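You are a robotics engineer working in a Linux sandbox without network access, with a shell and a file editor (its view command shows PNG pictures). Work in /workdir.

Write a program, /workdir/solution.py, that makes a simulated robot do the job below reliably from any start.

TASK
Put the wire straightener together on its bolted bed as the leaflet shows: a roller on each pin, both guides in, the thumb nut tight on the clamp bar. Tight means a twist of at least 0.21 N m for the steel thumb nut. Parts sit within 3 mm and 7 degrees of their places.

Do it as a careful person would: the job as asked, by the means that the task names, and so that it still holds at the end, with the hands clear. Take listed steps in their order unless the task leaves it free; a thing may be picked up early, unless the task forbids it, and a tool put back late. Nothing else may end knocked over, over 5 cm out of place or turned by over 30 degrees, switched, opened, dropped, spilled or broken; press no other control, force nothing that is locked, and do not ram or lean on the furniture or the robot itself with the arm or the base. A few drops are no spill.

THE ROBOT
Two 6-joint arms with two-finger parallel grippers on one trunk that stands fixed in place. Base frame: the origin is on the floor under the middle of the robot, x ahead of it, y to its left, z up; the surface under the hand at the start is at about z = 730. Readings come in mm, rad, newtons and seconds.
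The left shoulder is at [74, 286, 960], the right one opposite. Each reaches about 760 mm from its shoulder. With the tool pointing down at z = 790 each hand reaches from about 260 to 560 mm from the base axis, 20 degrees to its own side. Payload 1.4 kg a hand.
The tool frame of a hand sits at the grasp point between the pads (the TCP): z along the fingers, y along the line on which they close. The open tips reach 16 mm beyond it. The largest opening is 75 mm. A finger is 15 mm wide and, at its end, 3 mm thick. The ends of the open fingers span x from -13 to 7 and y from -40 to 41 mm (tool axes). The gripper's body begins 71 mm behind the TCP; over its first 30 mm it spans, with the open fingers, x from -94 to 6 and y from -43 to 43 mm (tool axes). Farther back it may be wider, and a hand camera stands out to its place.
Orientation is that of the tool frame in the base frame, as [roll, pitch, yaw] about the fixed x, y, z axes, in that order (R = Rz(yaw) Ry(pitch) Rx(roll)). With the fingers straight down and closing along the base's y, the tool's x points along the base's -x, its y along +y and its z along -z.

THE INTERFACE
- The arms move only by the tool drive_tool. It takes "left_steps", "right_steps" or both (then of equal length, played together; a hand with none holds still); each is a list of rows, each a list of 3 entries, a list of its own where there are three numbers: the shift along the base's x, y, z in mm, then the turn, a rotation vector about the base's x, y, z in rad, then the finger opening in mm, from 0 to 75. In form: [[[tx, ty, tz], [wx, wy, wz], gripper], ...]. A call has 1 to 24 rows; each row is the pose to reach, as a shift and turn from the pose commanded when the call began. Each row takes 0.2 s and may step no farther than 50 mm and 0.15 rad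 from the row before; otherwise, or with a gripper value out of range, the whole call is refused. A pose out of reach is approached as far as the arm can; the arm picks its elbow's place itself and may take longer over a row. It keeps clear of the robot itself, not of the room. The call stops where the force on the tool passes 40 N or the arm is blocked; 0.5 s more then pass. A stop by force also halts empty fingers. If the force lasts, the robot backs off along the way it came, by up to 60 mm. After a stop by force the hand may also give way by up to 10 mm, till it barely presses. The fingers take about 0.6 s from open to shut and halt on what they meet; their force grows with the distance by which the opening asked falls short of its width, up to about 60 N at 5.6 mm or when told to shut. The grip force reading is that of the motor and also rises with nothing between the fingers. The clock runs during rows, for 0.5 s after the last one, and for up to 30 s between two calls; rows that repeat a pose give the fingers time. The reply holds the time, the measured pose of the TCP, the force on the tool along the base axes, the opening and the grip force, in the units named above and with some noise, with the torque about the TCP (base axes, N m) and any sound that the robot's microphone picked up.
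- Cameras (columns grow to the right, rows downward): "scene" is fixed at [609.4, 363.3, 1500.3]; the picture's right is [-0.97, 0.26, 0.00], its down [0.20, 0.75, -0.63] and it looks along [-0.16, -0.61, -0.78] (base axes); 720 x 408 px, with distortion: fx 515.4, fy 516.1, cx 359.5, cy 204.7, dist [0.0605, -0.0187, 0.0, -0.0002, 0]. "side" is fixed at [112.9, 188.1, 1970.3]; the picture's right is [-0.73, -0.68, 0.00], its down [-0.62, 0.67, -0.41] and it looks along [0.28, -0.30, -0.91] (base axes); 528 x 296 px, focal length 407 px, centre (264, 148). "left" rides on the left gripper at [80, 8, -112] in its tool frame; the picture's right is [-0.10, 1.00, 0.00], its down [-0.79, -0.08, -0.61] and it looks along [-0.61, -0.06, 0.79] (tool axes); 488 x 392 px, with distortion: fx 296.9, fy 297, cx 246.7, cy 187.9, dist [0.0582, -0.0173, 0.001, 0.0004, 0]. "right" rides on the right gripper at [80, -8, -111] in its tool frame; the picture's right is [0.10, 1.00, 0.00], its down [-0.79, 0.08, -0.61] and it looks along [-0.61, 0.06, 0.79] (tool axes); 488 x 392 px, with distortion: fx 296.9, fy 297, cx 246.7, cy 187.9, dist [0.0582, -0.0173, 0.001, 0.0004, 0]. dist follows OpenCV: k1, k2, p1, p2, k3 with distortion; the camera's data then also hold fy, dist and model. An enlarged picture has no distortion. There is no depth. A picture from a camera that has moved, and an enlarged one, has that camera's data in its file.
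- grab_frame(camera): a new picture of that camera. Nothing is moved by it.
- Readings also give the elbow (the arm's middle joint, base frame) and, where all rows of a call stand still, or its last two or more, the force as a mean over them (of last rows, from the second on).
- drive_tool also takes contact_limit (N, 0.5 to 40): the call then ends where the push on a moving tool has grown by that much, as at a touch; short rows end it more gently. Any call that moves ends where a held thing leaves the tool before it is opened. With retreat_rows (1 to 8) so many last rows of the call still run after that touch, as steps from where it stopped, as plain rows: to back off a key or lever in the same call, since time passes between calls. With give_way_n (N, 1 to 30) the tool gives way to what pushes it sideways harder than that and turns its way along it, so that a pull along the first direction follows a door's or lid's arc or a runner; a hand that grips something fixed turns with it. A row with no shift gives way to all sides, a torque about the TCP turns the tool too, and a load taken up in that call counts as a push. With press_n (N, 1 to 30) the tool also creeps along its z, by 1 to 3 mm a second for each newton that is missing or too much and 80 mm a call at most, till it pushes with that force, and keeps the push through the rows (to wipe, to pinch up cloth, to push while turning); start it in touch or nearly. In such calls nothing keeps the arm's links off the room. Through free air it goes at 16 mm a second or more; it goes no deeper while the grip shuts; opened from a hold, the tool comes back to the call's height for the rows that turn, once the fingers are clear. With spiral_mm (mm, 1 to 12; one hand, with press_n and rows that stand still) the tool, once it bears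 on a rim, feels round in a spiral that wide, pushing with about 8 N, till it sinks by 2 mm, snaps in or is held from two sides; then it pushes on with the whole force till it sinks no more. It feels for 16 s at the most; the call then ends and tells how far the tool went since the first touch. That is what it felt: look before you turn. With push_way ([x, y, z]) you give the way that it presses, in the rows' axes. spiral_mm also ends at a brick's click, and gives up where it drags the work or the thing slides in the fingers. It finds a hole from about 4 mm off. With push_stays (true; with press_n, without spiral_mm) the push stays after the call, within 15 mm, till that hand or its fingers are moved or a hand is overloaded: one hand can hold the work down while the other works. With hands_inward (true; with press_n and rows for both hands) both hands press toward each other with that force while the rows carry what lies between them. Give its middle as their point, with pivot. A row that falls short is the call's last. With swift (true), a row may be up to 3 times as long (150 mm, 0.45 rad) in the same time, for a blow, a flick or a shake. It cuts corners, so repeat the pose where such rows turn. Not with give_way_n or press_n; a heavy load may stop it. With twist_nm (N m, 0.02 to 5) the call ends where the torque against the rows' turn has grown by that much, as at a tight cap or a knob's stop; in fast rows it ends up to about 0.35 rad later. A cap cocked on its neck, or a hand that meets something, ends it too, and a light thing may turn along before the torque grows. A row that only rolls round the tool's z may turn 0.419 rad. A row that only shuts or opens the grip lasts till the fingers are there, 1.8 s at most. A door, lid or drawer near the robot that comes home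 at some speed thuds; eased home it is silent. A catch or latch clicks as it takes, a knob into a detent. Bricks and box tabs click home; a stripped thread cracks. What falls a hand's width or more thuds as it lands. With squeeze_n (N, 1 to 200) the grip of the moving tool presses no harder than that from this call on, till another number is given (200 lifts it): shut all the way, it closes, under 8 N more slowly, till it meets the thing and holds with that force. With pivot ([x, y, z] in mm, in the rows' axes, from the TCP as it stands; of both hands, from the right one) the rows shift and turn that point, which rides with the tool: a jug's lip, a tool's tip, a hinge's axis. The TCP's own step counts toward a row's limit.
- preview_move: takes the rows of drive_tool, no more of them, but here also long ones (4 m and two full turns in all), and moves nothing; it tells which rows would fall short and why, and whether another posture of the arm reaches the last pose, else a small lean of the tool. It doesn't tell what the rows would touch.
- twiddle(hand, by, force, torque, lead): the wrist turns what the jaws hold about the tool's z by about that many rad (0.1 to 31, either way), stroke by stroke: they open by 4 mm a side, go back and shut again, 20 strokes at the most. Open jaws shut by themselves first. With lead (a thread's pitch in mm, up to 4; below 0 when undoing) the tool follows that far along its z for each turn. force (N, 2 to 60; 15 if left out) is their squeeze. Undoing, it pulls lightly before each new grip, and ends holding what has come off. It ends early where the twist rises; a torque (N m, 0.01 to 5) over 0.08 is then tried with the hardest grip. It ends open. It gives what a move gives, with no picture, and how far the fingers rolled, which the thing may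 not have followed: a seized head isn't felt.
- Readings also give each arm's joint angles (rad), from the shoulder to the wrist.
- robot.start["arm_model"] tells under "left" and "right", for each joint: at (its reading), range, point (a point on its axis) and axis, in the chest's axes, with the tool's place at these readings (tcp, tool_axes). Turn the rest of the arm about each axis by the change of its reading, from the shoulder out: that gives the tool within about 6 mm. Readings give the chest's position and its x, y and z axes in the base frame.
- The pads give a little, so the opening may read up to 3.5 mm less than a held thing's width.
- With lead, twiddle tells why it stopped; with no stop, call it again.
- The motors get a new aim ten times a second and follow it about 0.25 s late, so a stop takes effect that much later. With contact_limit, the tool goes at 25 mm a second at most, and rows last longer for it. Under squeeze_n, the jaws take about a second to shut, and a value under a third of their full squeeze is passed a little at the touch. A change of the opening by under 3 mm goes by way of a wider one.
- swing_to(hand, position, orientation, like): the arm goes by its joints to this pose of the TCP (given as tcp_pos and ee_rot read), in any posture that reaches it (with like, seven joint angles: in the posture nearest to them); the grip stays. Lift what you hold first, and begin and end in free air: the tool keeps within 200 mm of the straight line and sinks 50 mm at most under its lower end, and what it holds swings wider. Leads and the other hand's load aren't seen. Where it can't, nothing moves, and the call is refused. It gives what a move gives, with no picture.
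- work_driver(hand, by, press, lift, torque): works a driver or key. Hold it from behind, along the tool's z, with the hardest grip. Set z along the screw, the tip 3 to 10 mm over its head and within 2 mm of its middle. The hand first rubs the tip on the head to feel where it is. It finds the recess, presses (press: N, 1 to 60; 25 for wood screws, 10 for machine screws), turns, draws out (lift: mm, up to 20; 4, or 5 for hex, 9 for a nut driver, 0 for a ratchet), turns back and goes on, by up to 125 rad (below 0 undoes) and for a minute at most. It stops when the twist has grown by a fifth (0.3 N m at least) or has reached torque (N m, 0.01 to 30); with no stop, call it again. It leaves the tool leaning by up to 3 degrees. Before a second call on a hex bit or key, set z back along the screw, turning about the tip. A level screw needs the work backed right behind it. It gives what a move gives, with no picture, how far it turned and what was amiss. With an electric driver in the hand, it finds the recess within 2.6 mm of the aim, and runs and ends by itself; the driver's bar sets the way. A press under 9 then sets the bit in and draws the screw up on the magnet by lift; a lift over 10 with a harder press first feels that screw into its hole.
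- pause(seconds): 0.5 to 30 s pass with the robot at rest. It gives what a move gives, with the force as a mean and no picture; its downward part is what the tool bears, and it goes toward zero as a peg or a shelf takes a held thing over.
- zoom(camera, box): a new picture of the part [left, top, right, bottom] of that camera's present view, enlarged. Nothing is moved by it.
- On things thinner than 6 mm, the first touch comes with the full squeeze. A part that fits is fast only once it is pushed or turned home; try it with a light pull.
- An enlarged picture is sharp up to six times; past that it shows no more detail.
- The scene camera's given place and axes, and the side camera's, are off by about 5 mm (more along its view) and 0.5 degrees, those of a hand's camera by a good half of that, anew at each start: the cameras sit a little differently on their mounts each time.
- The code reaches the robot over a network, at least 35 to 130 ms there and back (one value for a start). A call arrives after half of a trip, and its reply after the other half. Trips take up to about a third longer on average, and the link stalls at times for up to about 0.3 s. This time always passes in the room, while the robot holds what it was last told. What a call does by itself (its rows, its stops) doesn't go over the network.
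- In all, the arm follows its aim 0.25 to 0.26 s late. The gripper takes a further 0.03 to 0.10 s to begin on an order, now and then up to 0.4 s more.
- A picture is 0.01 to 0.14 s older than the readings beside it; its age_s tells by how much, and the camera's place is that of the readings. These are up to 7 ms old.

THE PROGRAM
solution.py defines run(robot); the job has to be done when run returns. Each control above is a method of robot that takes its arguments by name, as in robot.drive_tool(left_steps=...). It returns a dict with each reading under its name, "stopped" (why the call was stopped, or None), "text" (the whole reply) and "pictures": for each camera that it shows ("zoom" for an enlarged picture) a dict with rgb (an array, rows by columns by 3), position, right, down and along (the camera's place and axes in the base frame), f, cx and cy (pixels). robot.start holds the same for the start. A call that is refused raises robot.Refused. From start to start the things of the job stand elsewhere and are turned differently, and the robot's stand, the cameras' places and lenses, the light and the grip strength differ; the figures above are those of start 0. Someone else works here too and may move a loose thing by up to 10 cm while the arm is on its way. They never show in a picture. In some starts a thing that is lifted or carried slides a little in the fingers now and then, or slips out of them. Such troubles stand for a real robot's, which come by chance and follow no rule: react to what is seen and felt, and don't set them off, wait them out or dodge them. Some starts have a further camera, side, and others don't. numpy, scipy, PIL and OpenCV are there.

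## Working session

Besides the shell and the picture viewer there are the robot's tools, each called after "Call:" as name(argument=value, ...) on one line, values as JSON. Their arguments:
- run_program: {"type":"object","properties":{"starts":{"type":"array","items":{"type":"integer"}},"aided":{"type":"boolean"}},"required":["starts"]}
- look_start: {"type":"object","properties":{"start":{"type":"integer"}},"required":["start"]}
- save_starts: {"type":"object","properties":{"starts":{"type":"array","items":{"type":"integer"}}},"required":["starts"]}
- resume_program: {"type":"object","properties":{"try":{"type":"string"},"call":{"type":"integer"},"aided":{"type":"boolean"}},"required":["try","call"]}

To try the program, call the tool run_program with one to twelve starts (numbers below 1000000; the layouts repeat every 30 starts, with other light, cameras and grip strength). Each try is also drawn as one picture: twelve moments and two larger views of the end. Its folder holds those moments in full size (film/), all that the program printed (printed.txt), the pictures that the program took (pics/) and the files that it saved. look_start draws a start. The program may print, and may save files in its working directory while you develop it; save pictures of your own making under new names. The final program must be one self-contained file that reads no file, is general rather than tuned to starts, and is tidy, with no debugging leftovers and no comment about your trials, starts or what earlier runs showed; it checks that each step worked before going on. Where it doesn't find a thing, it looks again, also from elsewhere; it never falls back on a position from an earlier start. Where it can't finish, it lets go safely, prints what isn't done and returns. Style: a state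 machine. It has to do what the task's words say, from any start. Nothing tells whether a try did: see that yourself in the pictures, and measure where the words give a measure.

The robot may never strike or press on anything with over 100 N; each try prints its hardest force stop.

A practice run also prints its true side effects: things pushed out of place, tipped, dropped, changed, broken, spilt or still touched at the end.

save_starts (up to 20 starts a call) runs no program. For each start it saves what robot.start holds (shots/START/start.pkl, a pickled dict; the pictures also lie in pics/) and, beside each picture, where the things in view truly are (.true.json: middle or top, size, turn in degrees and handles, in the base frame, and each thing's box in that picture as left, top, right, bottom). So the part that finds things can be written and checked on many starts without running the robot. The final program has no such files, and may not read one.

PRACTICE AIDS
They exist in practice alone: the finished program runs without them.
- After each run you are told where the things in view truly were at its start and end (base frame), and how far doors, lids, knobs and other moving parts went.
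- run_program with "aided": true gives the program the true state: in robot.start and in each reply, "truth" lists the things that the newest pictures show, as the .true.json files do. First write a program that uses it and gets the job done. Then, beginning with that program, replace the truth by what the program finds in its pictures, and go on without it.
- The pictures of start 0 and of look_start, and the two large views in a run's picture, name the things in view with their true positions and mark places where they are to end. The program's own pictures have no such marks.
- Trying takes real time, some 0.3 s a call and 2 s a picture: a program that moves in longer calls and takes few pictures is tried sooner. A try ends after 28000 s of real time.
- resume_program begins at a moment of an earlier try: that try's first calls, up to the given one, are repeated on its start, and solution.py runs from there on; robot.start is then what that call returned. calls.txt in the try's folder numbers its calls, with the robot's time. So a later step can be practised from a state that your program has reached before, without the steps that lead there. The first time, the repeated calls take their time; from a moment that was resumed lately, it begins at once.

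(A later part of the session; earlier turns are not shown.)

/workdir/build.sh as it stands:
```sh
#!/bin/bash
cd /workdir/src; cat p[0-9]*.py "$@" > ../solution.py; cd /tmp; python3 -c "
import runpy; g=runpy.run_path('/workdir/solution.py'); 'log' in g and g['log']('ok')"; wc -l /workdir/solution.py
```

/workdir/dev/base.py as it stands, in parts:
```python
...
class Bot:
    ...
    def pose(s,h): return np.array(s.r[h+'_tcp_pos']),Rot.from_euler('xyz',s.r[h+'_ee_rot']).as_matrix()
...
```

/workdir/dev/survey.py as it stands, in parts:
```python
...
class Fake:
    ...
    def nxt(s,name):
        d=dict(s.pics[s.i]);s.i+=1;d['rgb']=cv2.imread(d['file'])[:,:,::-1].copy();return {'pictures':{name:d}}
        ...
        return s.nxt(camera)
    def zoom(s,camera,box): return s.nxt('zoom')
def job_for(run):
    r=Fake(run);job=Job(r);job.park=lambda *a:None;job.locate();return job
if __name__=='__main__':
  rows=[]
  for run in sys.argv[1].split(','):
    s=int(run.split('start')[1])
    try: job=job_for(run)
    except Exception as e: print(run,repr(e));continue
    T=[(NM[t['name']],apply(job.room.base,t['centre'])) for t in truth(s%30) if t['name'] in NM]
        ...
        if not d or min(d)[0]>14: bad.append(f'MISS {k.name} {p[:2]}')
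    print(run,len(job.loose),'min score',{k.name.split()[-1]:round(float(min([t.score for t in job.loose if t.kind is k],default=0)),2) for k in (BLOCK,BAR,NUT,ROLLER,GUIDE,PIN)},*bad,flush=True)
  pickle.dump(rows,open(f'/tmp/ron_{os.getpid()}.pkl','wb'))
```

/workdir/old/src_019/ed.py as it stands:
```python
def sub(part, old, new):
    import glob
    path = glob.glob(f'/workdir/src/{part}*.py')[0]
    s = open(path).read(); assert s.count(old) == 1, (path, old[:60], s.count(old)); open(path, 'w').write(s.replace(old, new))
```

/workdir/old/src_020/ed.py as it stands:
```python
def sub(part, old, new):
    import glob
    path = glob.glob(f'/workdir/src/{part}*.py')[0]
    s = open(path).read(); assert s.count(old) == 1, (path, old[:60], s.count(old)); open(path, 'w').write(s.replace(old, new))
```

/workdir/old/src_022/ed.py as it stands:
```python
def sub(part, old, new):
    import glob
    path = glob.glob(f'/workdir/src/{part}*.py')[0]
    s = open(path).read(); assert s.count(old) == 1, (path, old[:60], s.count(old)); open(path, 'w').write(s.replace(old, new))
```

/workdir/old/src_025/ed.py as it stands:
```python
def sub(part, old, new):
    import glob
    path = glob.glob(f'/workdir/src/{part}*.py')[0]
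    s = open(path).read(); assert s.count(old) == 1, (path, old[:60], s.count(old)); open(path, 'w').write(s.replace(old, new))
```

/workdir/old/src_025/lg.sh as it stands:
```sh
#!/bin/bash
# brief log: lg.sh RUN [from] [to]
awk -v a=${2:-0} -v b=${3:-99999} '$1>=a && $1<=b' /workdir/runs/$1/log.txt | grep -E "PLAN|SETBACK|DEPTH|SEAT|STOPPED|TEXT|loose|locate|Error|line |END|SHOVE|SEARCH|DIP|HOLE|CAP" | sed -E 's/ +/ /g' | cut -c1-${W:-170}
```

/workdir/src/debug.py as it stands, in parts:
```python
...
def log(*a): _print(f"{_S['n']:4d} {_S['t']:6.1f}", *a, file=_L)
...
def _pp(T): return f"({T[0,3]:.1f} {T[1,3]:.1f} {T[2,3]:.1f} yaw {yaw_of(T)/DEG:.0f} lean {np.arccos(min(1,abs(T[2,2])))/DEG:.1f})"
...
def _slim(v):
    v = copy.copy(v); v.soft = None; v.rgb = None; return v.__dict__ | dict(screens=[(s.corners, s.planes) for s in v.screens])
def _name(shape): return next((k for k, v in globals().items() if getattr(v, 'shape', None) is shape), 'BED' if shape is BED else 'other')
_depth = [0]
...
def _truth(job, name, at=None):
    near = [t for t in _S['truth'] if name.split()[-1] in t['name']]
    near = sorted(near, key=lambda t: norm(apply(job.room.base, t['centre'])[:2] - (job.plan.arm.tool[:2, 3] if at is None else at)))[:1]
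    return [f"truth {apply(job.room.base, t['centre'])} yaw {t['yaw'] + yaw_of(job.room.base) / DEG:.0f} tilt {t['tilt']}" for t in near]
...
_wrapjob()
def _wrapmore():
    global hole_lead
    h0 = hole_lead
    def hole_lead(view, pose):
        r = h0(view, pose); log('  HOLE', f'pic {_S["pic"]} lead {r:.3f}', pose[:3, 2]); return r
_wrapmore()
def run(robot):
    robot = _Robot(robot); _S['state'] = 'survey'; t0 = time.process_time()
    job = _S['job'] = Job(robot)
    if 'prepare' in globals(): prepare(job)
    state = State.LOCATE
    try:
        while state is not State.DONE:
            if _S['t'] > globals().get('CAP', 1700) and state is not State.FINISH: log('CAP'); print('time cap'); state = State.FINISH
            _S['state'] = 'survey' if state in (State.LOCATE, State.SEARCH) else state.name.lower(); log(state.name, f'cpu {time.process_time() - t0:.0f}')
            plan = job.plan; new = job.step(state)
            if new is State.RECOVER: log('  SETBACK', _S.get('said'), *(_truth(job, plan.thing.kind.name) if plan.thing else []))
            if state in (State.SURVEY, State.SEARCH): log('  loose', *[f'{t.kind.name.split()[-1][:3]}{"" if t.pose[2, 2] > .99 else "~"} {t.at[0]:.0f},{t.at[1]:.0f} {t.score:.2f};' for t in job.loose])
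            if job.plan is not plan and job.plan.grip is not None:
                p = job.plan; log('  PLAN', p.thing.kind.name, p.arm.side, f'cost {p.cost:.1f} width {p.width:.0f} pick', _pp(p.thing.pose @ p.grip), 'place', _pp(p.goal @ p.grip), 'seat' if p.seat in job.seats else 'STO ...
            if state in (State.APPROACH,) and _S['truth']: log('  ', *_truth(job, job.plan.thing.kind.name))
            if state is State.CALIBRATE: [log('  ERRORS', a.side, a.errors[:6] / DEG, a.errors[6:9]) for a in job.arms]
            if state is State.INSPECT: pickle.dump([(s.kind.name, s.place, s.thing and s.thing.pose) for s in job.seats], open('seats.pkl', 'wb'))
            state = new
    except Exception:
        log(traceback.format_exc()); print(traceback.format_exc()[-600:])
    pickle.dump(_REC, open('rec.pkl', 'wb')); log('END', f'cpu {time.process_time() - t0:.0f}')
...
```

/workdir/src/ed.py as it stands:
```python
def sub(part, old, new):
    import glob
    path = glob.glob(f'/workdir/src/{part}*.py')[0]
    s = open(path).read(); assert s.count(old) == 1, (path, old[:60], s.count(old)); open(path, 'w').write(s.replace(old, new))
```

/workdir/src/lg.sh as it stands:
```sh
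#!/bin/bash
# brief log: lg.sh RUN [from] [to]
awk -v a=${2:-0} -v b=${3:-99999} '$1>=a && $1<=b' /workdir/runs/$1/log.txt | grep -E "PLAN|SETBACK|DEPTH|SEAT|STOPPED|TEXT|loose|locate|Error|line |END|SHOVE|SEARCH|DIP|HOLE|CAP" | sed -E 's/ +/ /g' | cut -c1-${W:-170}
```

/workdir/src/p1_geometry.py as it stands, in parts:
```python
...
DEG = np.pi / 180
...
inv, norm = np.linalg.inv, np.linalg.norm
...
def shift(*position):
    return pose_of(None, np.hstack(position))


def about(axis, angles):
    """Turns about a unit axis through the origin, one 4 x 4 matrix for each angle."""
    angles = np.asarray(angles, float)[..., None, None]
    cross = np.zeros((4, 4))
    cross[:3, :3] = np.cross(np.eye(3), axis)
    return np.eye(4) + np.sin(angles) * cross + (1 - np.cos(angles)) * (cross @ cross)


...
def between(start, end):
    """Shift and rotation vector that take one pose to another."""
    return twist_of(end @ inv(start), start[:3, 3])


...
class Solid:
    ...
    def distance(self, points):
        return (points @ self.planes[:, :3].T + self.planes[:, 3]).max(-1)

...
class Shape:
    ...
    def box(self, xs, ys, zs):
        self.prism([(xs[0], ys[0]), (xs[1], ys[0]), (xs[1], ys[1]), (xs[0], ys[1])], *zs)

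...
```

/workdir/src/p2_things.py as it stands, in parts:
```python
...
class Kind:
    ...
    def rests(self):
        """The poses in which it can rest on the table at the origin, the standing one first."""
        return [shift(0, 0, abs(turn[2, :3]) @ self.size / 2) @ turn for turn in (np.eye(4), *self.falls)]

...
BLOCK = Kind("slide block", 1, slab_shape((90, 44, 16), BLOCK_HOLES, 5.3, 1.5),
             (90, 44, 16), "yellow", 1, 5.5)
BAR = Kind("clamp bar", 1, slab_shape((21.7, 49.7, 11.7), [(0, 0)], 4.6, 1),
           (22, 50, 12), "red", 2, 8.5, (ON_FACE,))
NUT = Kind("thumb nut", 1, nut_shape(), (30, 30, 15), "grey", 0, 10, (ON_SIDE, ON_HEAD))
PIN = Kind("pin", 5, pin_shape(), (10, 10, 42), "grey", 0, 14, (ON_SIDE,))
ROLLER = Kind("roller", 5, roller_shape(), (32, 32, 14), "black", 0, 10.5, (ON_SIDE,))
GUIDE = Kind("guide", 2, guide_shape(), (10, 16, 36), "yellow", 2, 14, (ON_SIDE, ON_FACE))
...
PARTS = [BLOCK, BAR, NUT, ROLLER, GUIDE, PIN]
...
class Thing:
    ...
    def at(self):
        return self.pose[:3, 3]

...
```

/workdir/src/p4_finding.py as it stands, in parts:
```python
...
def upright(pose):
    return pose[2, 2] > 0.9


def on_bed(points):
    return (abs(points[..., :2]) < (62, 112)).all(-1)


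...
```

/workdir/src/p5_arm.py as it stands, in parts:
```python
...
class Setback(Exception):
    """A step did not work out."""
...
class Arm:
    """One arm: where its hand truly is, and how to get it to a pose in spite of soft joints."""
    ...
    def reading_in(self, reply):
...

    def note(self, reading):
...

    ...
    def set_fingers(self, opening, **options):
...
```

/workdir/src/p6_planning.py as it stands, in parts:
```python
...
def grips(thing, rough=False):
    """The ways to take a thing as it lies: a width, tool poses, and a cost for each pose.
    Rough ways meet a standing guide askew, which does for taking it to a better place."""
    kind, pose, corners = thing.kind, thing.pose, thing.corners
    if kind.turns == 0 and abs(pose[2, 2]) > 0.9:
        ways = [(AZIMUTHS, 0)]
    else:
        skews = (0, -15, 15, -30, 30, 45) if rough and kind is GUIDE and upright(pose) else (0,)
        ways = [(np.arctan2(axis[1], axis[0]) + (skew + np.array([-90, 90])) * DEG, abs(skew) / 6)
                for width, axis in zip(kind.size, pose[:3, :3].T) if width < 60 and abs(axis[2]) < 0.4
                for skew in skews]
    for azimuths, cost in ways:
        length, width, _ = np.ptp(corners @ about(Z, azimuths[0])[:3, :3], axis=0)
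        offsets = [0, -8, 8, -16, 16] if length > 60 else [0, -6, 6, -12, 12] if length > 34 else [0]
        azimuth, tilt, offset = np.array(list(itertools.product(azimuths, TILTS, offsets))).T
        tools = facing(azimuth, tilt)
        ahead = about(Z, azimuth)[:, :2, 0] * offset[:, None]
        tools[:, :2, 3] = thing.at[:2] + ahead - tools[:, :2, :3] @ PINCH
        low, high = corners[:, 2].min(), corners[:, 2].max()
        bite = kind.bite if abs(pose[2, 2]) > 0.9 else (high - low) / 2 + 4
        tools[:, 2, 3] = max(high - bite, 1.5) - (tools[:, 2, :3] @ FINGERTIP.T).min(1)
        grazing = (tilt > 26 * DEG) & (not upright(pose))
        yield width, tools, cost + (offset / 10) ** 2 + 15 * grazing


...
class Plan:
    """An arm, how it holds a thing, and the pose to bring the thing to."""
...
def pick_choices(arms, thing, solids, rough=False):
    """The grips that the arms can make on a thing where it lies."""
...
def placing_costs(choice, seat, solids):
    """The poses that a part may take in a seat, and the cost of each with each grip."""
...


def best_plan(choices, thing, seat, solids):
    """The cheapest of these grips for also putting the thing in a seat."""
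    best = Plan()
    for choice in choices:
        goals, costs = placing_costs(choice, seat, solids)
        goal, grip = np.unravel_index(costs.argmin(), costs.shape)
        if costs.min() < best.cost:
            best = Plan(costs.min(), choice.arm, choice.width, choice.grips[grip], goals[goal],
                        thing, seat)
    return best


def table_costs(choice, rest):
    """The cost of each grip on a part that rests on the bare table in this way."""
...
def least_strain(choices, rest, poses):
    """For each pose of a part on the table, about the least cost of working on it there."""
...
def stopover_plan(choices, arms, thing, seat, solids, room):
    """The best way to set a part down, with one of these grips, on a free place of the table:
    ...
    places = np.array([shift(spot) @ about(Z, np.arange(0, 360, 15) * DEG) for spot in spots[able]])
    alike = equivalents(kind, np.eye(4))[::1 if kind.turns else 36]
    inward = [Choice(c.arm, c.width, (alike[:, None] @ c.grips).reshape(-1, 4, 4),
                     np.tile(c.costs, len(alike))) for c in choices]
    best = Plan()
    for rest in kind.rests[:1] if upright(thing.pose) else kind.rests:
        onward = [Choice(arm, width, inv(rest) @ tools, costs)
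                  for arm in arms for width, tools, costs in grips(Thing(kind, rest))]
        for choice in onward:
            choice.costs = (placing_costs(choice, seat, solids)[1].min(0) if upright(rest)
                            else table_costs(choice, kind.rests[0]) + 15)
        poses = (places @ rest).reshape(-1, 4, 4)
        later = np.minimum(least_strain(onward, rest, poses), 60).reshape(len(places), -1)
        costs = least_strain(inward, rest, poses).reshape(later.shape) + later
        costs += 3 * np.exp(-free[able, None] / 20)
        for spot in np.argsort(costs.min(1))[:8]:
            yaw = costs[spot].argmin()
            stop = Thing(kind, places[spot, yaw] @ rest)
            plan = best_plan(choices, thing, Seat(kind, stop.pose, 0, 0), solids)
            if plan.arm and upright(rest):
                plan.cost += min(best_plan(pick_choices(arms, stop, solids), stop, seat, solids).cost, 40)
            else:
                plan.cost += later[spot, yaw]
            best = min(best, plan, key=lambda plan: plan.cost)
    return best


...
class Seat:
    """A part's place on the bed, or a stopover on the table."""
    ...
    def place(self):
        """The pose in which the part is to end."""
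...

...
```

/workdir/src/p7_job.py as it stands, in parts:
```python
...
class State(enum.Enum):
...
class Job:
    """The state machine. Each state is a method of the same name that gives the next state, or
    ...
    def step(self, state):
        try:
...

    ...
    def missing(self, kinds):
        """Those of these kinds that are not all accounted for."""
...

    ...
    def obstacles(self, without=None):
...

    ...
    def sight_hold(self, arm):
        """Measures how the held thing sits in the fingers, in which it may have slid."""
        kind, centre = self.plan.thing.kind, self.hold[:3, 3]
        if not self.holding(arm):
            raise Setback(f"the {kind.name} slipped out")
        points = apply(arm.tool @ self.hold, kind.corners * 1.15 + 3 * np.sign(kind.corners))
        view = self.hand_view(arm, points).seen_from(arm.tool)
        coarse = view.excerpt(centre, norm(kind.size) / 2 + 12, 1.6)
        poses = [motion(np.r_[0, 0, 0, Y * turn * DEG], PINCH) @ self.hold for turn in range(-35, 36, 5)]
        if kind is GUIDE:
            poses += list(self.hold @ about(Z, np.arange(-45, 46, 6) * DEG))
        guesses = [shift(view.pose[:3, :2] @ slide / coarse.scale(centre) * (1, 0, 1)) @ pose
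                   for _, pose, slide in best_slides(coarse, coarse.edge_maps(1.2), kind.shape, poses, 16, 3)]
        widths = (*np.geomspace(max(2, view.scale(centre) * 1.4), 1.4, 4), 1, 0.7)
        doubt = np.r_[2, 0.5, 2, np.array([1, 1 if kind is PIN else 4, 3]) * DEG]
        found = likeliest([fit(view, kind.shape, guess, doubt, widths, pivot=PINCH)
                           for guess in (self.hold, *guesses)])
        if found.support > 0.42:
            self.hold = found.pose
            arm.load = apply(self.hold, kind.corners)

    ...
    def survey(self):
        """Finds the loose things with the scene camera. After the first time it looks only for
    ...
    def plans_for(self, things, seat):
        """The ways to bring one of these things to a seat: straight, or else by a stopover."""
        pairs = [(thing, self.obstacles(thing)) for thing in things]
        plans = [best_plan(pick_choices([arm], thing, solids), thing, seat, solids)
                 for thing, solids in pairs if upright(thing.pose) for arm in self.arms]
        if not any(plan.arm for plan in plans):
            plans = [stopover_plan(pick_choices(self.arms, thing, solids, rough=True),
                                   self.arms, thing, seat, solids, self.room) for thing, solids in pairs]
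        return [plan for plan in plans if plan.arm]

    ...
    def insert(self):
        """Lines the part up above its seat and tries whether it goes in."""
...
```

```bash
cd /workdir && cat > /tmp/e2.py <<'EOF'
import sys; sys.path.insert(0,'/workdir/src')
from ed import sub
sub('p6','''    Rough ways meet a standing guide askew, which does for taking it to a better place."""''','''    Rough ways meet a slim thing askew, which does for taking it to a better place."""''')
sub('p6','''if rough and kind is GUIDE and upright(pose) else (0,)''','''if rough and kind in (GUIDE, PIN) else (0,)''')
sub('p6','''        offsets = [0, -8, 8, -16, 16] if length > 60 else [0, -6, 6, -12, 12] if length > 34 else [0]
''','''        steps = 8 if length > 60 else 6 if length > 34 else 0 if upright(pose) else 2
        offsets = np.unique(np.arange(-2, 3) * steps)
''')
sub('p6','''            if plan.arm and upright(rest):
                plan.cost += min(best_plan(pick_choices(arms, stop, solids), stop, seat, solids).cost, 40)
            else:
                plan.cost += later[spot, yaw]
            best = min(best, plan, key=lambda plan: plan.cost)
''','''            if plan.cost + 15 * (not upright(rest)) < best.cost:
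                later = [onward_costs(choice, rest).min() for choice in pick_choices(arms, stop, solids)]
                plan.cost += min([60, *later])
                best = min(best, plan, key=lambda plan: plan.cost)
''')
sub('p6','''        for choice in onward:
            choice.costs = (placing_costs(choice, seat, solids)[1].min(0) if upright(rest)
                            else table_costs(choice, kind.rests[0]) + 15)
        poses = (places @ rest).reshape(-1, 4, 4)
        later = np.minimum(least_strain(onward, rest, poses), 60).reshape(len(places), -1)
        costs = least_strain(inward, rest, poses).reshape(later.shape) + later
        costs += 3 * np.exp(-free[able, None] / 20)
        for spot in np.argsort(costs.min(1))[:8]:
            yaw = costs[spot].argmin()
            stop = Thing(kind, places[spot, yaw] @ rest)
''','''        for choice in onward:
            choice.costs = onward_costs(choice, rest)
        poses = (places @ rest).reshape(-1, 4, 4)
        costs = least_strain(inward, rest, poses) + np.minimum(least_strain(onward, rest, poses), 60)
        costs = costs.reshape(len(places), -1) + 3 * np.exp(-free[able, None] / 20)
        for spot in np.argsort(costs.min(1))[:12]:
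            stop = Thing(kind, places[spot, costs[spot].argmin()] @ rest)
''')
sub('p6','''    best = Plan()
    for rest in kind.rests[:1] if upright(thing.pose) else kind.rests:
''','''
    def onward_costs(choice, rest):
        if upright(rest):
            return placing_costs(choice, seat, solids)[1].min(0)
        return table_costs(choice, kind.rests[0]) + 15

    best = Plan()
    for rest in kind.rests[:1] if upright(thing.pose) else kind.rests:
''')
sub('p7','''        if not any(plan.arm for plan in plans):
            plans = [stopover_plan(pick_choices(self.arms, thing, solids, rough=True),
                                   self.arms, thing, seat, solids, self.room) for thing, solids in pairs]
''','''        for thing, solids in pairs if not any(plan.arm for plan in plans) else ():
            choices = (pick_choices(self.arms, thing, solids, rough=upright(thing.pose))
                       or pick_choices(self.arms, thing, solids, rough=True))
            plans.append(stopover_plan(choices, self.arms, thing, seat, solids, self.room))
''')
sub('p7','''        if kind is GUIDE:
            poses += list(self.hold @ about(Z, np.arange(-45, 46, 6) * DEG))
''','''        if kind is GUIDE or not upright(self.plan.thing.pose):
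            poses += list(self.hold @ about(self.plan.thing.pose[2, :3], np.arange(-45, 46, 6) * DEG))
''')
EOF
python3 /tmp/e2.py; (python3 dev/fallen_plan.py 0,4,9 > /tmp/o1.txt 2>&1 &) ; python3 dev/fallen_plan.py 11,13,17 > /tmp/o2.txt 2>&1; sleep 20; cat /tmp/o1.txt /tmp/o2.txt | cut -c1-170
```

```text
0 bar 1 79,-166 [r w12 20>20 lie /19 2s] [l w50 -40>50 up /7 2s] [r w22 30>30 SEAT /2 0s]
0 nut 1 88,-268 [r w15 25>15 lie /19 9s] [l w29 -40>50 up /6 9s] [l w29 30>30 SEAT /1 0s]
0 nut 2 130,-216 [r w29 50>-40 lie /54 14s] [l w29 10>10 lie /19 12s] [l w29 -40>50 up /6 12s] [l w29 30>30 SEAT /1 0s]
0 pin 1 43,-200 [r w10 15>15 lie /19 4s] [l w10 -35>55 up /6 12s] [l w10 15>15 SEAT /0 0s]
0 roller 1 -37,-337 [r w32 -40>50 up /7 11s] [l w32 15>15 SEAT /0 0s]
0 guide 1 95,80 [l w36 40>40 lie /37 2s] [l w10 -35>55 up /6 2s] [l w10 10>10 SEAT /0 0s]
0 guide 2 129,28 [l w36 50>50 lie /40 3s] [l w16 -35>55 up /6 2s] [l w16 10>10 SEAT /1 0s]
4 bar 1 -133,59 [l w12 10>10 lie /19 3s] [l w50 -40>50 up /7 2s] [r w22 25>25 SEAT /1 0s]
4 nut 1 85,-208 [r w15 25>5 lie /20 4s] [r w29 -40>50 up /6 14s] [r w29 25>25 SEAT /0 0s]
4 nut 2 159,-213 [r w29 50>-40 lie /41 11s] [r w29 -40>50 up /7 12s] [r w29 25>25 SEAT /0 0s]
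4 pin 1 86,-124 [r w10 25>25 lie /19 6s] [l w10 -35>55 up /6 16s] [l w10 20>20 SEAT /0 0s]
4 roller 1 -60,-258 [r w14 10>10 lie /19 19s] [r w32 -40>50 up /6 17s] [r w32 15>15 SEAT /0 0s]
4 guide 1 -122,-337 [r w10 -35>55 up /7 1s] [l w10 15>15 SEAT /1 0s]
4 guide 2 -137,-251 [r w36 15>15 lie /18 3s] [l w16 -35>55 up /6 2s] [l w16 20>20 SEAT /1 0s]
9 bar 1 -136,-311 [r w50 20>20 lie /19 5s] [l w50 -40>50 up /7 2s] [l w50 15>15 SEAT /1 0s]
9 nut 1 -131,57 [l w15 10>10 lie /19 9s] [l w29 -40>50 up /6 12s] [l w29 10>10 SEAT /0 0s]
9 nut 2 -95,115 [l w29 -40>50 lie /25 31s] [r w29 -40>50 up /6 30s] [l w29 10>10 SEAT /0 1s]
9 pin 1 56,-185 [l w10 25>25 lie /19 17s] [l w10 -35>55 up /6 14s] [l w10 10>10 SEAT /0 0s]
11 bar 1 -151,-399 [r w50 40>40 lie /40 1s] [r w50 -40>50 up /8 3s] [l w22 30>30 SEAT /2 0s]
11 nut 1 -118,-351 [r w15 25>15 lie /19 3s] [l w29 -40>50 up /6 12s] [l w29 25>25 SEAT /0 0s]
11 nut 2 -166,-354 [r w29 50>-40 lie /42 21s] [r w29 -40>50 up /7 8s] [r w29 20>20 SEAT /0 0s]
11 pin 1 46,-142 [r w10 10>10 lie /19 11s] [l w10 -35>55 up /6 13s] [l w10 10>10 SEAT /0 0s]
11 roller 1 -154,79 [r w14 10>10 lie /19 24s] [r w32 -40>50 up /6 19s] [r w32 15>15 SEAT /0 0s]
11 guide 1 -11,-267 [r w10 10>10 lie /18 3s] [l w10 -35>55 up /6 1s] [l w10 10>10 SEAT /0 0s]
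11 guide 2 -117,-313 [r w36 15>15 lie /18 3s] [l w16 -35>55 up /6 2s] [l w16 10>10 SEAT /0 0s]
13 bar 1 -240,59 [l w50 -40>50 up /9 2s] [r w22 40>40 SEAT /3 0s]
13 nut 1 -113,47 [l w29 10>10 lie /19 9s] [l w29 -40>50 up /7 11s] [l w29 40>40 SEAT /2 0s]
13 nut 2 -115,100 [r w29 -40>50 lie /26 18s] [l w29 -40>50 up /7 13s] [l w29 40>40 SEAT /2 0s]
13 pin 1 82,-128 [r w10 35>35 lie /35 2s] [l w10 -35>55 up /6 12s] [l w10 20>20 SEAT /0 0s]
13 roller 1 -175,-40 [l w32 -40>50 up /8 17s] [l w32 20>20 SEAT /0 0s]
13 guide 1 138,-182 [r w36 40>40 lie /37 2s] [r w10 -35>55 up /7 3s] [l w10 20>20 SEAT /1 0s]
13 guide 2 123,-97 [r w39 40>40 lie /43 2s] [l w16 -35>55 up /7 2s] [l w10 20>20 SEAT /1 0s]
17 bar 1 -206,-299 [r w50 10>10 lie /19 2s] [l w50 -40>50 up /7 3s] [r w22 25>25 SEAT /1 0s]
17 nut 1 -131,-24 [l w29 -40>50 up /9 13s] [r w29 25>25 SEAT /0 0s]
17 nut 2 -214,-69 [r w29 50>-40 lie /42 31s] [r w29 -40>50 up /7 13s] [r w29 25>25 SEAT /0 0s]
17 pin 1 38,-208 [r w10 -35>55 up /7 14s] [r w10 15>15 SEAT /0 0s]
17 roller 1 -34,-314 [r w14 10>10 lie /19 7s] [r w32 -40>50 up /6 15s] [l w32 20>20 SEAT /0 0s]
17 guide 1 -141,-15 [r w10 10>10 lie /18 2s] [r w10 -35>55 up /6 1s] [r w10 25>25 SEAT /1 0s]
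17 guide 2 -103,67 [r w16 10>10 lie /18 3s] [r w16 -35>55 up /6 1s] [l w10 20>20 SEAT /0 0s]
```

```bash
cd /workdir && python3 - <<'EOF'
import re
s=open('dev/survey.py').read()
s=s.replace('''    def zoom(s,camera,box): return s.nxt('zoom')
''','''    def zoom(s,camera,box):
        g=max(i for i in range(s.i) if 'dist' in s.pics[i]);G=s.pics[g];best=None
        for i in range(g+1,len(s.pics)):
            d=s.pics[i]
            if 'dist' in d:break
            k=d['f']/G['f'];b=np.array([G['cx']-d['cx']/k,G['cy']-d['cy']/k]);e=norm(b-box[:2])+abs(720/k-(box[2]-box[0]))
            if best is None or e<best[0]:best=e,i
        keep=s.i;s.i=best[1];r=s.nxt('zoom');s.i=keep;return r
''')
s=s.replace("(BLOCK,BAR,NUT,ROLLER,GUIDE,PIN)},*bad","(BLOCK,BAR,NUT,ROLLER,GUIDE,PIN)},*bad")
open('dev/survey.py','w').write(s)
EOF
(python3 dev/survey.py 024_start10,024_start13,024_start19,024_start3,024_start9,025_start0 > /tmp/o1.txt 2>&1 &); python3 dev/survey.py 025_start11,025_start17,022_start1,022_start5,022_start7,020_start12 2>&1; sleep 5; cat /tmp/o1.txt; for r in 0 11 17; do echo == $r; grep -E "X truth|loose|SURVEY" runs/025_start$r/log.txt | cut -c1-330 | head -12; done
```

```text
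025_start11 18 min score {'block': 0.8, 'bar': 0.79, 'nut': 0.74, 'roller': 0.76, 'guide': 0.66, 'pin': 0.67} MISS pin [-150.69 -215.14] MISS pin [-114.62 -203.34] MISS roller [  68.42 -196.38] MISS pin [ -78.55 -191.54] MISS roller [ -21.46 -352.87] MISS roller [  15.86 -295.08] MISS pin [  -6.41 -166.95] MISS guide [-181.2  -304.96] MISS guide [ -80.23 -310.54] MISS clamp bar [-161.68 -391.08] MISS thumb nut [-127.33 -329.27] MISS pin rack [ -78.55 -191.54]
025_start17 18 min score {'block': 0.8, 'bar': 0.82, 'nut': 0.8, 'roller': 0.79, 'guide': 0.74, 'pin': 0.71} MISS slide block [-189.29  172.65] MISS pin [-163.65 -129.56] MISS roller [-239.51 -111.97] MISS pin [-128.76 -143.84] MISS roller [ 89.71 -85.54] MISS pin [ -92.86 -157.12] MISS roller [ 145.56 -231.98] MISS pin [ -57.97 -171.39] MISS roller [-286.45 -231.61] MISS pin [ -22.08 -185.67] MISS roller [ -48.3  -342.47] MISS guide [-161.5    17.42] MISS guide [-124.32   40.14] MISS clamp bar [-188.16 -323.38] MISS thumb nut [-204.81  -22.24] MISS pin rack [ -92.86 -157.12]
022_start1 18 min score {'block': 0.77, 'bar': 0.82, 'nut': 0.8, 'roller': 0.72, 'guide': 0.71, 'pin': 0.68}
022_start5 18 min score {'block': 0.79, 'bar': 0.78, 'nut': 0.76, 'roller': 0.6, 'guide': 0.71, 'pin': 0.7}
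022_start7 18 min score {'block': 0.74, 'bar': 0.78, 'nut': 0.77, 'roller': 0.74, 'guide': 0.68, 'pin': 0.65}
020_start12 18 min score {'block': 0.81, 'bar': 0.81, 'nut': 0.75, 'roller': 0.76, 'guide': 0.75, 'pin': 0.7} MISS roller [-227.25 -320.62] MISS thumb nut [  64.81 -305.62]
024_start10 18 min score {'block': 0.78, 'bar': 0.79, 'nut': 0.74, 'roller': 0.73, 'guide': 0.63, 'pin': 0.68}
024_start13 17 min score {'block': 0.79, 'bar': 0.8, 'nut': 0.81, 'roller': 0.76, 'guide': 0.72, 'pin': 0.62}
024_start19 18 min score {'block': 0.7, 'bar': 0.79, 'nut': 0.71, 'roller': 0.7, 'guide': 0.73, 'pin': 0.68} MISS slide block [-186.83  161.79] MISS pin [-195.38 -148.15] MISS roller [-173.86 -327.33] MISS pin [-157.43 -153.46] MISS roller [ 101.71 -137.59] MISS pin [-119.47 -158.77] MISS roller [ -17.55 -290.62] MISS pin [ -82.51 -164.08] MISS roller [-265.69 -305.57] MISS pin [ -44.55 -169.39] MISS roller [  73.48 -287.37] MISS guide [-167.96  -96.37] MISS guide [-57.92 150.73] MISS clamp bar [-182.84   39.76] MISS thumb nut [-297.08 -232.31] MISS pin rack [-119.47 -158.77]
024_start3 17 min score {'block': 0.82, 'bar': 0.8, 'nut': 0.76, 'roller': 0.75, 'guide': 0.71, 'pin': 0.68}
024_start9 17 min score {'block': 0.79, 'bar': 0.79, 'nut': 0.81, 'roller': 0.76, 'guide': 0.75, 'pin': 0.65}
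025_start0 16 min score {'block': 0.78, 'bar': 0.8, 'nut': 0.71, 'roller': 0.75, 'guide': 0.6, 'pin': 0.68}
== 0
  25   47.9 SURVEY cpu 5
  33   56.0   loose rac -82,-173 0.77; blo -127,-82 0.78; pin -6,-175 0.71; pin -44,-174 0.68; pin -82,-173 0.68; spa -120,-172 0.70; spa -158,-171 0.68; bar 73,-160 0.80; rol -70,-338 0.78; rol -91,-275 0.78; rol -204,-360 0.77; rol -220,-127 0.76; rol -194,116 0.75; gui -270,-263 0.74; nut 83,-247 0.71; gui 75,74 0.60;
  50   98.1 SURVEY cpu 21
  58  106.2   X truth pin [-156.6 -176.9   33. ] yaw -91 tilt 0 pin [-118.6 -176.7   33. ] yaw -91 tilt 0 pin [ -80.6 -177.5   33. ] yaw -91 tilt 0 pin [ -42.6 -178.3   33. ] yaw -91 tilt 0 pin [ -4.  -96.2  31. ] yaw -83 tilt 0
  58  106.2   loose rac -82,-173 0.78; blo -127,-82 0.78; pin -44,-174 0.66; pin -82,-173 0.68; spa -120,-172 0.68; spa -158,-171 0.67; bar 73,-160 0.80; rol -70,-338 0.78; rol -91,-275 0.78; rol -204,-360 0.77; rol -220,-127 0.76; rol -194,116 0.76; gui -270,-263 0.74; nut 83,-248 0.72; gui 75,74 0.60; pin~ 4,54 0.58;
  68  162.8 SURVEY cpu 54
  76  171.1   X truth pin [-156.6 -176.9   33. ] yaw -91 tilt 0 pin [-118.6 -176.7   33. ] yaw -91 tilt 0 pin [ -80.6 -177.5   33. ] yaw -91 tilt 0 pin [ -42.6 -178.3   33. ] yaw -91 tilt 0 pin [ -4.  -96.2  31. ] yaw -83 tilt 0
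  76  171.1   loose rac -82,-173 0.77; blo -127,-82 0.77; pin -44,-174 0.67; pin -82,-173 0.68; spa -120,-172 0.68; spa -158,-171 0.67; bar 73,-160 0.80; rol -70,-338 0.78; rol -91,-275 0.78; rol -204,-360 0.77; rol -220,-127 0.77; rol -194,116 0.75; gui -270,-263 0.74; nut 83,-248 0.71; gui 75,74 0.61; pin~ 4,54 0.57;
  91  234.1 SURVEY cpu 86
  99  241.3   X truth pin [-156.6 -176.9   33. ] yaw -91 tilt 0 pin [-118.6 -176.7   33. ] yaw -91 tilt 0 pin [ -80.6 -177.5   33. ] yaw -91 tilt 0 pin [ -42.6 -178.3   33. ] yaw -91 tilt 0 pin [ -4.  -96.2  31. ] yaw -83 tilt 0
  99  241.3   loose rac -82,-173 0.77; blo -127,-82 0.77; pin -44,-174 0.66; pin -82,-173 0.68; spa -120,-172 0.68; spa -158,-171 0.67; bar 73,-160 0.80; rol -70,-338 0.78; rol -91,-275 0.78; rol -204,-360 0.77; rol -220,-127 0.76; rol -194,116 0.75; gui -270,-263 0.74; nut 83,-248 0.71; gui 75,74 0.60; pin~ 4,54 0.57;
 190  410.6 SURVEY cpu 127
== 11
  25   47.8 SURVEY cpu 4
  35   56.0   loose rac -68,-201 0.78; blo -131,151 0.80; ree -131,313 0.72; ree -30,314 0.67; pin 4,-177 0.67; pin -32,-189 0.67; pin -68,-201 0.68; spa -104,-214 0.67; spa -140,-226 0.67; rol 79,-206 0.81; rol 27,-305 0.80; rol -139,21 0.80; rol -11,-363 0.80; bar -150,-402 0.79; gui -69,-321 0.77; rol 118,-82 0.76; nut -117,-
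  50  104.2 SURVEY cpu 28
  60  112.3   X truth pin [-150.7 -215.1   33. ] yaw -71 tilt 0 pin [-114.6 -203.3   33. ] yaw -71 tilt 0 pin [ -78.6 -191.5   33. ] yaw -71 tilt 0 pin [ -42.5 -179.7   33. ] yaw -71 tilt 0 pin [ 34.1 -75.2  15. ] yaw -76 tilt 90
  60  112.3   loose rac -68,-201 0.79; blo -131,151 0.80; ree -131,313 0.73; ree -30,314 0.66; pin -32,-189 0.67; pin -68,-201 0.68; spa -104,-214 0.67; spa -140,-226 0.68; rol 79,-206 0.81; bar -150,-402 0.80; rol 27,-305 0.80; rol -139,21 0.80; rol -11,-363 0.80; gui -69,-321 0.77; rol 118,-82 0.76; nut -117,-341 0.74; gui -17
  99  205.8 SURVEY cpu 75
 109  213.9   X truth pin [-150.7 -215.1   33. ] yaw -71 tilt 0 pin [-114.6 -203.3   33. ] yaw -71 tilt 0 pin [ -78.6 -191.5   33. ] yaw -71 tilt 0 pin [ -42.5 -179.7   33. ] yaw -71 tilt 0 pin [-39.5   1.2  47. ] yaw 94 tilt 0
 109  213.9   loose rac -68,-201 0.78; blo -131,151 0.80; ree -131,314 0.72; ree -30,314 0.66; pin -32,-189 0.68; pin -68,-201 0.68; spa -104,-214 0.68; spa -140,-226 0.68; rol 79,-206 0.81; rol -139,21 0.80; bar -150,-402 0.80; rol 27,-305 0.80; rol -11,-363 0.79; gui -69,-321 0.77; rol 118,-82 0.76; nut -117,-341 0.75; gui -17
 121  271.6 SURVEY cpu 121
 131  281.1   X truth pin [-150.7 -215.1   33. ] yaw -71 tilt 0 pin [-114.6 -203.3   33. ] yaw -71 tilt 0 pin [ -78.6 -191.5   33. ] yaw -71 tilt 0 pin [ -42.5 -179.7   33. ] yaw -71 tilt 0 pin [-39.5   1.2  47. ] yaw 94 tilt 0
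 131  281.1   loose rac -68,-201 0.78; blo -131,151 0.80; ree -131,313 0.72; ree -30,314 0.66; pin -32,-189 0.67; pin -68,-201 0.69; spa -104,-214 0.68; spa -140,-226 0.68; rol 79,-206 0.81; rol 27,-305 0.80; rol -139,21 0.80; bar -150,-402 0.80; rol -11,-363 0.79; gui -69,-321 0.77; rol 118,-82 0.76; nut -117,-341 0.74; gui -17
 137  324.4 SURVEY cpu 170
== 17
  25   47.6 SURVEY cpu 5
  35   55.7   loose rac -88,-175 0.77; blo -185,154 0.80; ree -131,314 0.71; ree -31,314 0.70; pin -17,-202 0.72; pin -52,-188 0.71; pin -88,-175 0.71; spa -123,-161 0.71; spa -158,-147 0.73; bar -182,-342 0.82; rol -235,-131 0.81; rol 152,-248 0.80; gui -120,23 0.80; rol -280,-250 0.80; nut -200,-41 0.80; rol -42,-360 0.79; rol
  51  102.7 SURVEY cpu 27
  61  110.4   X truth pin [-163.6 -129.6   33. ] yaw -111 tilt 0 pin [-128.8 -143.8   33. ] yaw -111 tilt 0 pin [ -92.9 -157.1   33. ] yaw -111 tilt 0 pin [ -58.  -171.4   33. ] yaw -111 tilt 0 pin [-43.4  23.5  31. ] yaw -165 tilt 90
  61  110.4   loose rac -88,-175 0.78; blo -186,154 0.80; ree -131,314 0.71; ree -31,314 0.71; pin -52,-188 0.70; pin -87,-174 0.72; spa -123,-161 0.71; spa -158,-147 0.73; bar -182,-342 0.81; rol -235,-131 0.81; rol 152,-248 0.80; gui -120,23 0.80; rol -280,-250 0.80; rol -42,-360 0.80; nut -200,-41 0.79; rol 95,-101 0.79; gui 
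  72  160.3 SURVEY cpu 73
  82  168.7   X truth pin [-163.6 -129.6   33. ] yaw -111 tilt 0 pin [-128.8 -143.8   33. ] yaw -111 tilt 0 pin [ -92.9 -157.1   33. ] yaw -111 tilt 0 pin [ -58.  -171.4   33. ] yaw -111 tilt 0 pin [-42.4  24.5  31. ] yaw -166 tilt 90
  82  168.7   loose rac -88,-175 0.77; blo -186,154 0.80; ree -31,314 0.71; ree -131,314 0.71; pin -52,-188 0.71; pin -88,-175 0.72; spa -123,-161 0.71; spa -158,-147 0.73; bar -182,-342 0.81; rol -235,-131 0.81; rol 152,-248 0.80; gui -120,23 0.80; rol -280,-250 0.80; rol -42,-360 0.80; nut -200,-41 0.80; rol 95,-101 0.78; gui 
 440  624.8 SURVEY cpu 149
 450  632.8   X truth pin [-163.6 -129.6   33. ] yaw -111 tilt 0 pin [-127.7 -142.8   33. ] yaw -111 tilt 0 pin [11.6 30.1 15. ] yaw -45 tilt 90 pin [-41.9 -35.5  31. ] yaw -102 tilt 0 pin [-40.5  16.5  31. ] yaw -22 tilt 180
 450  632.8   loose rac -87,-174 0.79; blo -185,154 0.80; ree -131,314 0.72; ree -31,314 0.70; spa -123,-161 0.70; spa -158,-147 0.72; bar -182,-342 0.81; rol -235,-131 0.81; rol 152,-248 0.80; gui -120,23 0.80; rol -42,-360 0.80; rol -280,-250 0.80; nut -200,-41 0.79; rol 95,-101 0.78; gui -157,-0 0.74; pin~ 18,16 0.72;
 458  679.0 SURVEY cpu 193
```

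```bash
cd /workdir && cat > src/x_lay.py <<'EOF'
CAP = 1300
def prepare(job):
    rng = np.random.default_rng(int(abs(job.robot.start['left_tcp_pos'][0]) * 10) + SEED)
    by = lambda k: [s for s in job.seats if s.kind is k][::-1]
    todo, seats = {}, []
    pools = {k: by(k) for k in PARTS}
    for kind, how in CASES:
        seat = pools[kind].pop(0); seat.host = None; seats.append(seat); todo[seat] = list(how)
    job.seats, job.tight = seats, True
    p0, d0, g0, c0, s0 = Job.plans_for, Job.set_down, Job.grasp, Job.carry, Arm.send
    def plans_for(self, things, seat):
        if not todo[seat] or todo[seat][0] == 'drop' or not things: return p0(self, things, seat)
        rest = seat.kind.rests[todo[seat][0]]
        thing = min(things, key=lambda t: (upright(t.pose), t.at[0])); solids = self.obstacles(thing)
        choices = pick_choices(self.arms, thing, solids)
        for _ in range(400):
            spot = np.r_[rng.uniform(-220, 60), rng.uniform(-330, 250), 0]
            if min(s.distance(spot + 4 * Z) for s in solids) < 30: continue
            plan = best_plan(choices, thing, Seat(seat.kind, shift(spot) @ about(Z, rng.uniform(0, 6.3)) @ rest, 0, 0), solids)
            if plan.cost < 32: self.setbacks[seat] -= 1; return [plan]
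        log('  X cannot lay'); todo[seat] = []; return p0(self, things, seat)
    def set_down(self):
        seat = self.next_seat; r = d0(self)
        if r is State.CHOOSE and todo[seat] and todo[seat][0] != 'drop':
            todo[seat].pop(0)
            if not todo[seat]: self.setbacks[seat] -= 1; raise Setback('forget it (test)')
        return r
    def grasp(self):
        seat = self.next_seat
        if not todo[seat] and self.plan.seat is seat and (seat.kind not in (PIN, GUIDE) or not on_bed(self.plan.thing.at) and self.plan.thing.at[2] > 26):
            if seat.kind is PIN and self.missing([PIN]) or any(not upright(t.pose) for t in self.loose): return g0(self)
            log('  X DONE', seat.kind.name, *_truth(self, seat.kind.name, self.plan.thing.at[:2])); seat.checked = True; return State.CHOOSE
        return g0(self)
    def carry(self):
        seat = self.next_seat
        if not todo[seat] or todo[seat][0] != 'drop': return c0(self)
        todo[seat].pop(0)
        def send(arm, aims, **k):
            Arm.send = s0
            cut = int(len(aims) * rng.uniform(*CUT)); log('  X DROP at row', cut, 'of', len(aims))
            rows = list(aims[:cut + 3]); steps = []
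            if len(rows) > 24: s0(arm, rows[:-24]); rows = rows[-24:]
            for i, row in enumerate(rows):
                t = between(arm.command, row); steps.append([t[:3].tolist(), t[3:].tolist(), 0 if i < len(rows) - 3 else self.plan.width + 9])
            try: arm.reply = arm.robot.drive_tool(**{arm.side + '_steps': steps})
            except arm.robot.Refused as e: log('  X refused', e); raise Setback('refused')
            arm.command = rows[-1]; arm.note(arm.reading_in(arm.reply)); arm.set_fingers(0)
            raise Setback('the held thing left the tool (test)')
        Arm.send = send
        return c0(self)
    def ordered(self, things, seat):
        fallen = [t for t in things if not upright(t.pose) or getattr(t, 'mine', 0)]
        for t in fallen: t.mine = 1
        return plans_for(self, fallen or things, seat)
    Job.plans_for, Job.set_down, Job.grasp, Job.carry = ordered, set_down, grasp, carry
    Job.inspect = lambda self: State.FINISH
EOF
cat > src/x_lay1.py <<'EOF'
SEED, CUT = 0, (0.0, 0.15)
CASES = [(PIN, ['drop']), (GUIDE, ['drop']), (ROLLER, [1]), (NUT, [1, 2])]
EOF
python3 - <<'EOF'
s=open('/workdir/src/debug.py').read()
s=s.replace('''_wrapmore()
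def run''','''_wrapmore()
def _wrapboth():
    global in_both
    b0 = in_both
    def in_both(views, kind, poses, doubt):
        _depth[0] += 1; st = _S['state']; _S['state'] = 'survey'; r = b0(views, kind, poses, doubt); _depth[0] -= 1; _S['state'] = st
        log('  BOTH', kind.name.split()[-1], f'z {poses[0][2, 3]:.0f} axis z {poses[0][2, 2]:.2f} x {poses[0][2, 0]:.0f} -> {r.score:.2f}', _pp(r.pose))
        _REC.append(dict(pic=_S['pic'], view=_slim(views[1]), other=_slim(views[0]), shape=_name(kind.shape), guess=poses[0], pose=r.pose, support=r.score)); return r
_wrapboth()
def _short(t): return f'{t.kind.name.split()[-1][:3]}{"" if t.pose[2, 2] > .99 else "~"} {t.at[0]:.0f},{t.at[1]:.0f},{t.at[2]:.0f} {t.score:.2f};'
def run''')
s=s.replace('''            if state in (State.SURVEY, State.SEARCH): log('  loose', *[f'{t.kind.name.split()[-1][:3]}{"" if t.pose[2, 2] > .99 else "~"} {t.at[0]:.0f},{t.at[1]:.0f} {t.score:.2f};' for t in job.loose])
''','''            if state in (State.SURVEY, State.SEARCH): log('  leads', *map(_short, job.leads), 'missing', *[k.name for k in job.missing(PARTS)])
            if state is State.SURVEY: log('  things', *map(_short, job.loose))
            if state is State.CONFIRM: log('  CONFIRMED', *[_short(t) + ' '.join(_truth(job, t.kind.name, t.at[:2])) for t in job.loose[count:]])
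''')
s=s.replace("plan = job.plan; new = job.step(state)","plan, count = job.plan, len(job.loose); new = job.step(state)")
open('/workdir/src/debug.py','w').write(s)
EOF
sed -i 's/|loose|/|leads|CONFIRMED|X |/' src/lg.sh; ./build.sh debug.py x_lay.py x_lay1.py
```

```text
2456 /workdir/solution.py
```

Call:
run_program(starts=[0,17], aided=true)

```text
start 0: the program ran to its end; ended at 1337 s after 525 calls; force stops 0; side effects: none; picture: runs/026_start0/film.png
truly, at the start (base frame, mm): slide block middle [392.0, -102.0, 738.0], turned -67.0 degrees; axle pin middle [362.0, -192.0, 763.0], turned -91.0 degrees; grooved roller middle [326.0, 96.0, 737.0], turned -173.0 degrees; axle pin middle [400.0, -193.0, 763.0], turned -91.0 degrees; grooved roller middle [299.0, -147.0, 737.0], turned 178.0 degrees; axle pin middle [438.0, -193.0, 763.0], turned -91.0 degrees; grooved roller middle [429.0, -295.0, 737.0], turned 151.0 degrees; axle pin middle [476.0, -194.0, 763.0], turned -91.0 degrees; grooved roller middle [316.0, -381.0, 737.0], turned -77.0 degrees; axle pin middle [514.0, -195.0, 763.0], turned -91.0 degrees; grooved roller middle [450.0, -358.0, 737.0], turned -98.0 degrees; wire guide middle [249.0, -284.0, 748.0], turned 70.0 degrees; wire guide middle [595.0, 54.0, 748.0], turned -50.0 degrees; clamp bar middle [593.0, -180.0, 736.0], turned -46.0 degrees; steel thumb nut middle [603.0, -267.0, 737.0], turned 159.0 degrees; pin rack middle [438.0, -193.0, 743.0], turned -91.0 degrees
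truly, at the end (base frame, mm): slide block middle [392.0, -102.0, 738.0], turned -67.0 degrees; axle pin middle [362.0, -192.0, 763.0], turned -91.0 degrees; grooved roller middle [374.0, 35.0, 737.0], turned -178.0 degrees; axle pin middle [400.0, -193.0, 763.0], turned -91.0 degrees; grooved roller middle [483.0, 32.0, 763.0], turned 78.0 degrees; axle pin middle [438.0, -193.0, 763.0], turned -91.0 degrees; grooved roller middle [429.0, -295.0, 737.0], turned 151.0 degrees; axle pin middle [476.0, -194.0, 763.0], turned -91.0 degrees; grooved roller middle [316.0, -381.0, 737.0], turned -77.0 degrees; axle pin middle [484.0, 32.0, 761.0], turned -143.0 degrees; grooved roller middle [461.0, -353.0, 737.0], turned -99.0 degrees; wire guide middle [499.0, 79.0, 758.0], turned 90.0 degrees; wire guide middle [353.0, 250.0, 735.0], turned -15.0 degrees; clamp bar middle [593.0, -180.0, 736.0], turned -46.0 degrees; steel thumb nut middle [414.0, 195.0, 744.0], turned 12.0 degrees; pin rack middle [438.0, -193.0, 743.0], turned -91.0 degrees
truly, parts that move: brown reel box inner wall turns from 90 (shut) to 0 (open) degrees: -0 at the start, -0 to -0 on the way, -0 at the end
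Setback in CARRY: the held thing left the tool (test)
Setback in GRASP: the fingers missed the pin
Setback in GRASP: the fingers missed the pin
Setback in GRASP: the fingers missed the pin
Setback in CARRY: the held thing left the tool (test)
Setback in APPROACH: the guide is not where it was
Setback in SET_DOWN: forget it (test)
Setback in GRASP: the fingers missed the thumb nut
Setback in GRASP: the fingers missed the thumb nut
time cap
Not done: a thumb nut is not in its place.

start 17: the program ran to its end; ended at 471 s after 222 calls; force stops 0; side effects: none; picture: runs/026_start17/film.png
truly, at the start (base frame, mm): slide block middle [334.0, 85.0, 738.0], turned -49.0 degrees; axle pin middle [362.0, -217.0, 763.0], turned -111.0 degrees; grooved roller middle [286.0, -200.0, 737.0], turned 5.0 degrees; axle pin middle [397.0, -231.0, 763.0], turned -111.0 degrees; grooved roller middle [615.0, -171.0, 737.0], turned -59.0 degrees; axle pin middle [433.0, -244.0, 763.0], turned -111.0 degrees; grooved roller middle [672.0, -317.0, 737.0], turned -105.0 degrees; axle pin middle [468.0, -258.0, 763.0], turned -111.0 degrees; grooved roller middle [240.0, -320.0, 737.0], turned 34.0 degrees; axle pin middle [504.0, -272.0, 763.0], turned -111.0 degrees; grooved roller middle [479.0, -429.0, 737.0], turned -82.0 degrees; wire guide middle [363.0, -70.0, 748.0], turned -88.0 degrees; wire guide middle [400.0, -47.0, 748.0], turned 125.0 degrees; clamp bar middle [339.0, -411.0, 736.0], turned 112.0 degrees; steel thumb nut middle [320.0, -110.0, 737.0], turned 19.0 degrees; pin rack middle [433.0, -244.0, 743.0], turned -111.0 degrees
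truly, at the end (base frame, mm): slide block middle [334.0, 85.0, 738.0], turned -49.0 degrees; axle pin middle [362.0, -217.0, 763.0], turned -111.0 degrees; grooved roller middle [286.0, -200.0, 737.0], turned 5.0 degrees; axle pin middle [397.0, -231.0, 763.0], turned -111.0 degrees; grooved roller middle [615.0, -171.0, 737.0], turned -59.0 degrees; axle pin middle [433.0, -244.0, 763.0], turned -111.0 degrees; grooved roller middle [672.0, -317.0, 737.0], turned -105.0 degrees; axle pin middle [468.0, -258.0, 763.0], turned -111.0 degrees; grooved roller middle [323.0, -310.0, 737.0], turned 13.0 degrees; axle pin middle [503.0, -272.0, 763.0], turned -121.0 degrees; grooved roller middle [479.0, -429.0, 737.0], turned -82.0 degrees; wire guide middle [498.0, 29.0, 758.0], turned -89.0 degrees; wire guide middle [401.0, -47.0, 748.0], turned 125.0 degrees; clamp bar middle [339.0, -411.0, 736.0], turned 112.0 degrees; steel thumb nut middle [442.0, 111.0, 737.0], turned 67.0 degrees; brown reel box inner wall middle [268.0, 480.0, 731.0], turned to -0.0 degrees (shut 90.0, open 0.0)
truly, parts that move: brown reel box inner wall turns from 90 (shut) to 0 (open) degrees: -0 at the start, -0 to -0 on the way, -0 at the end; brown reel box right front ear turns from 90 (shut) to 0 (open) degrees: -0 at the start, -0 to -0 on the way, -0 at the end
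Setback in CARRY: the held thing left the tool (test)
Setback in CARRY: the held thing left the tool (test)
Setback in SET_DOWN: forget it (test)
```

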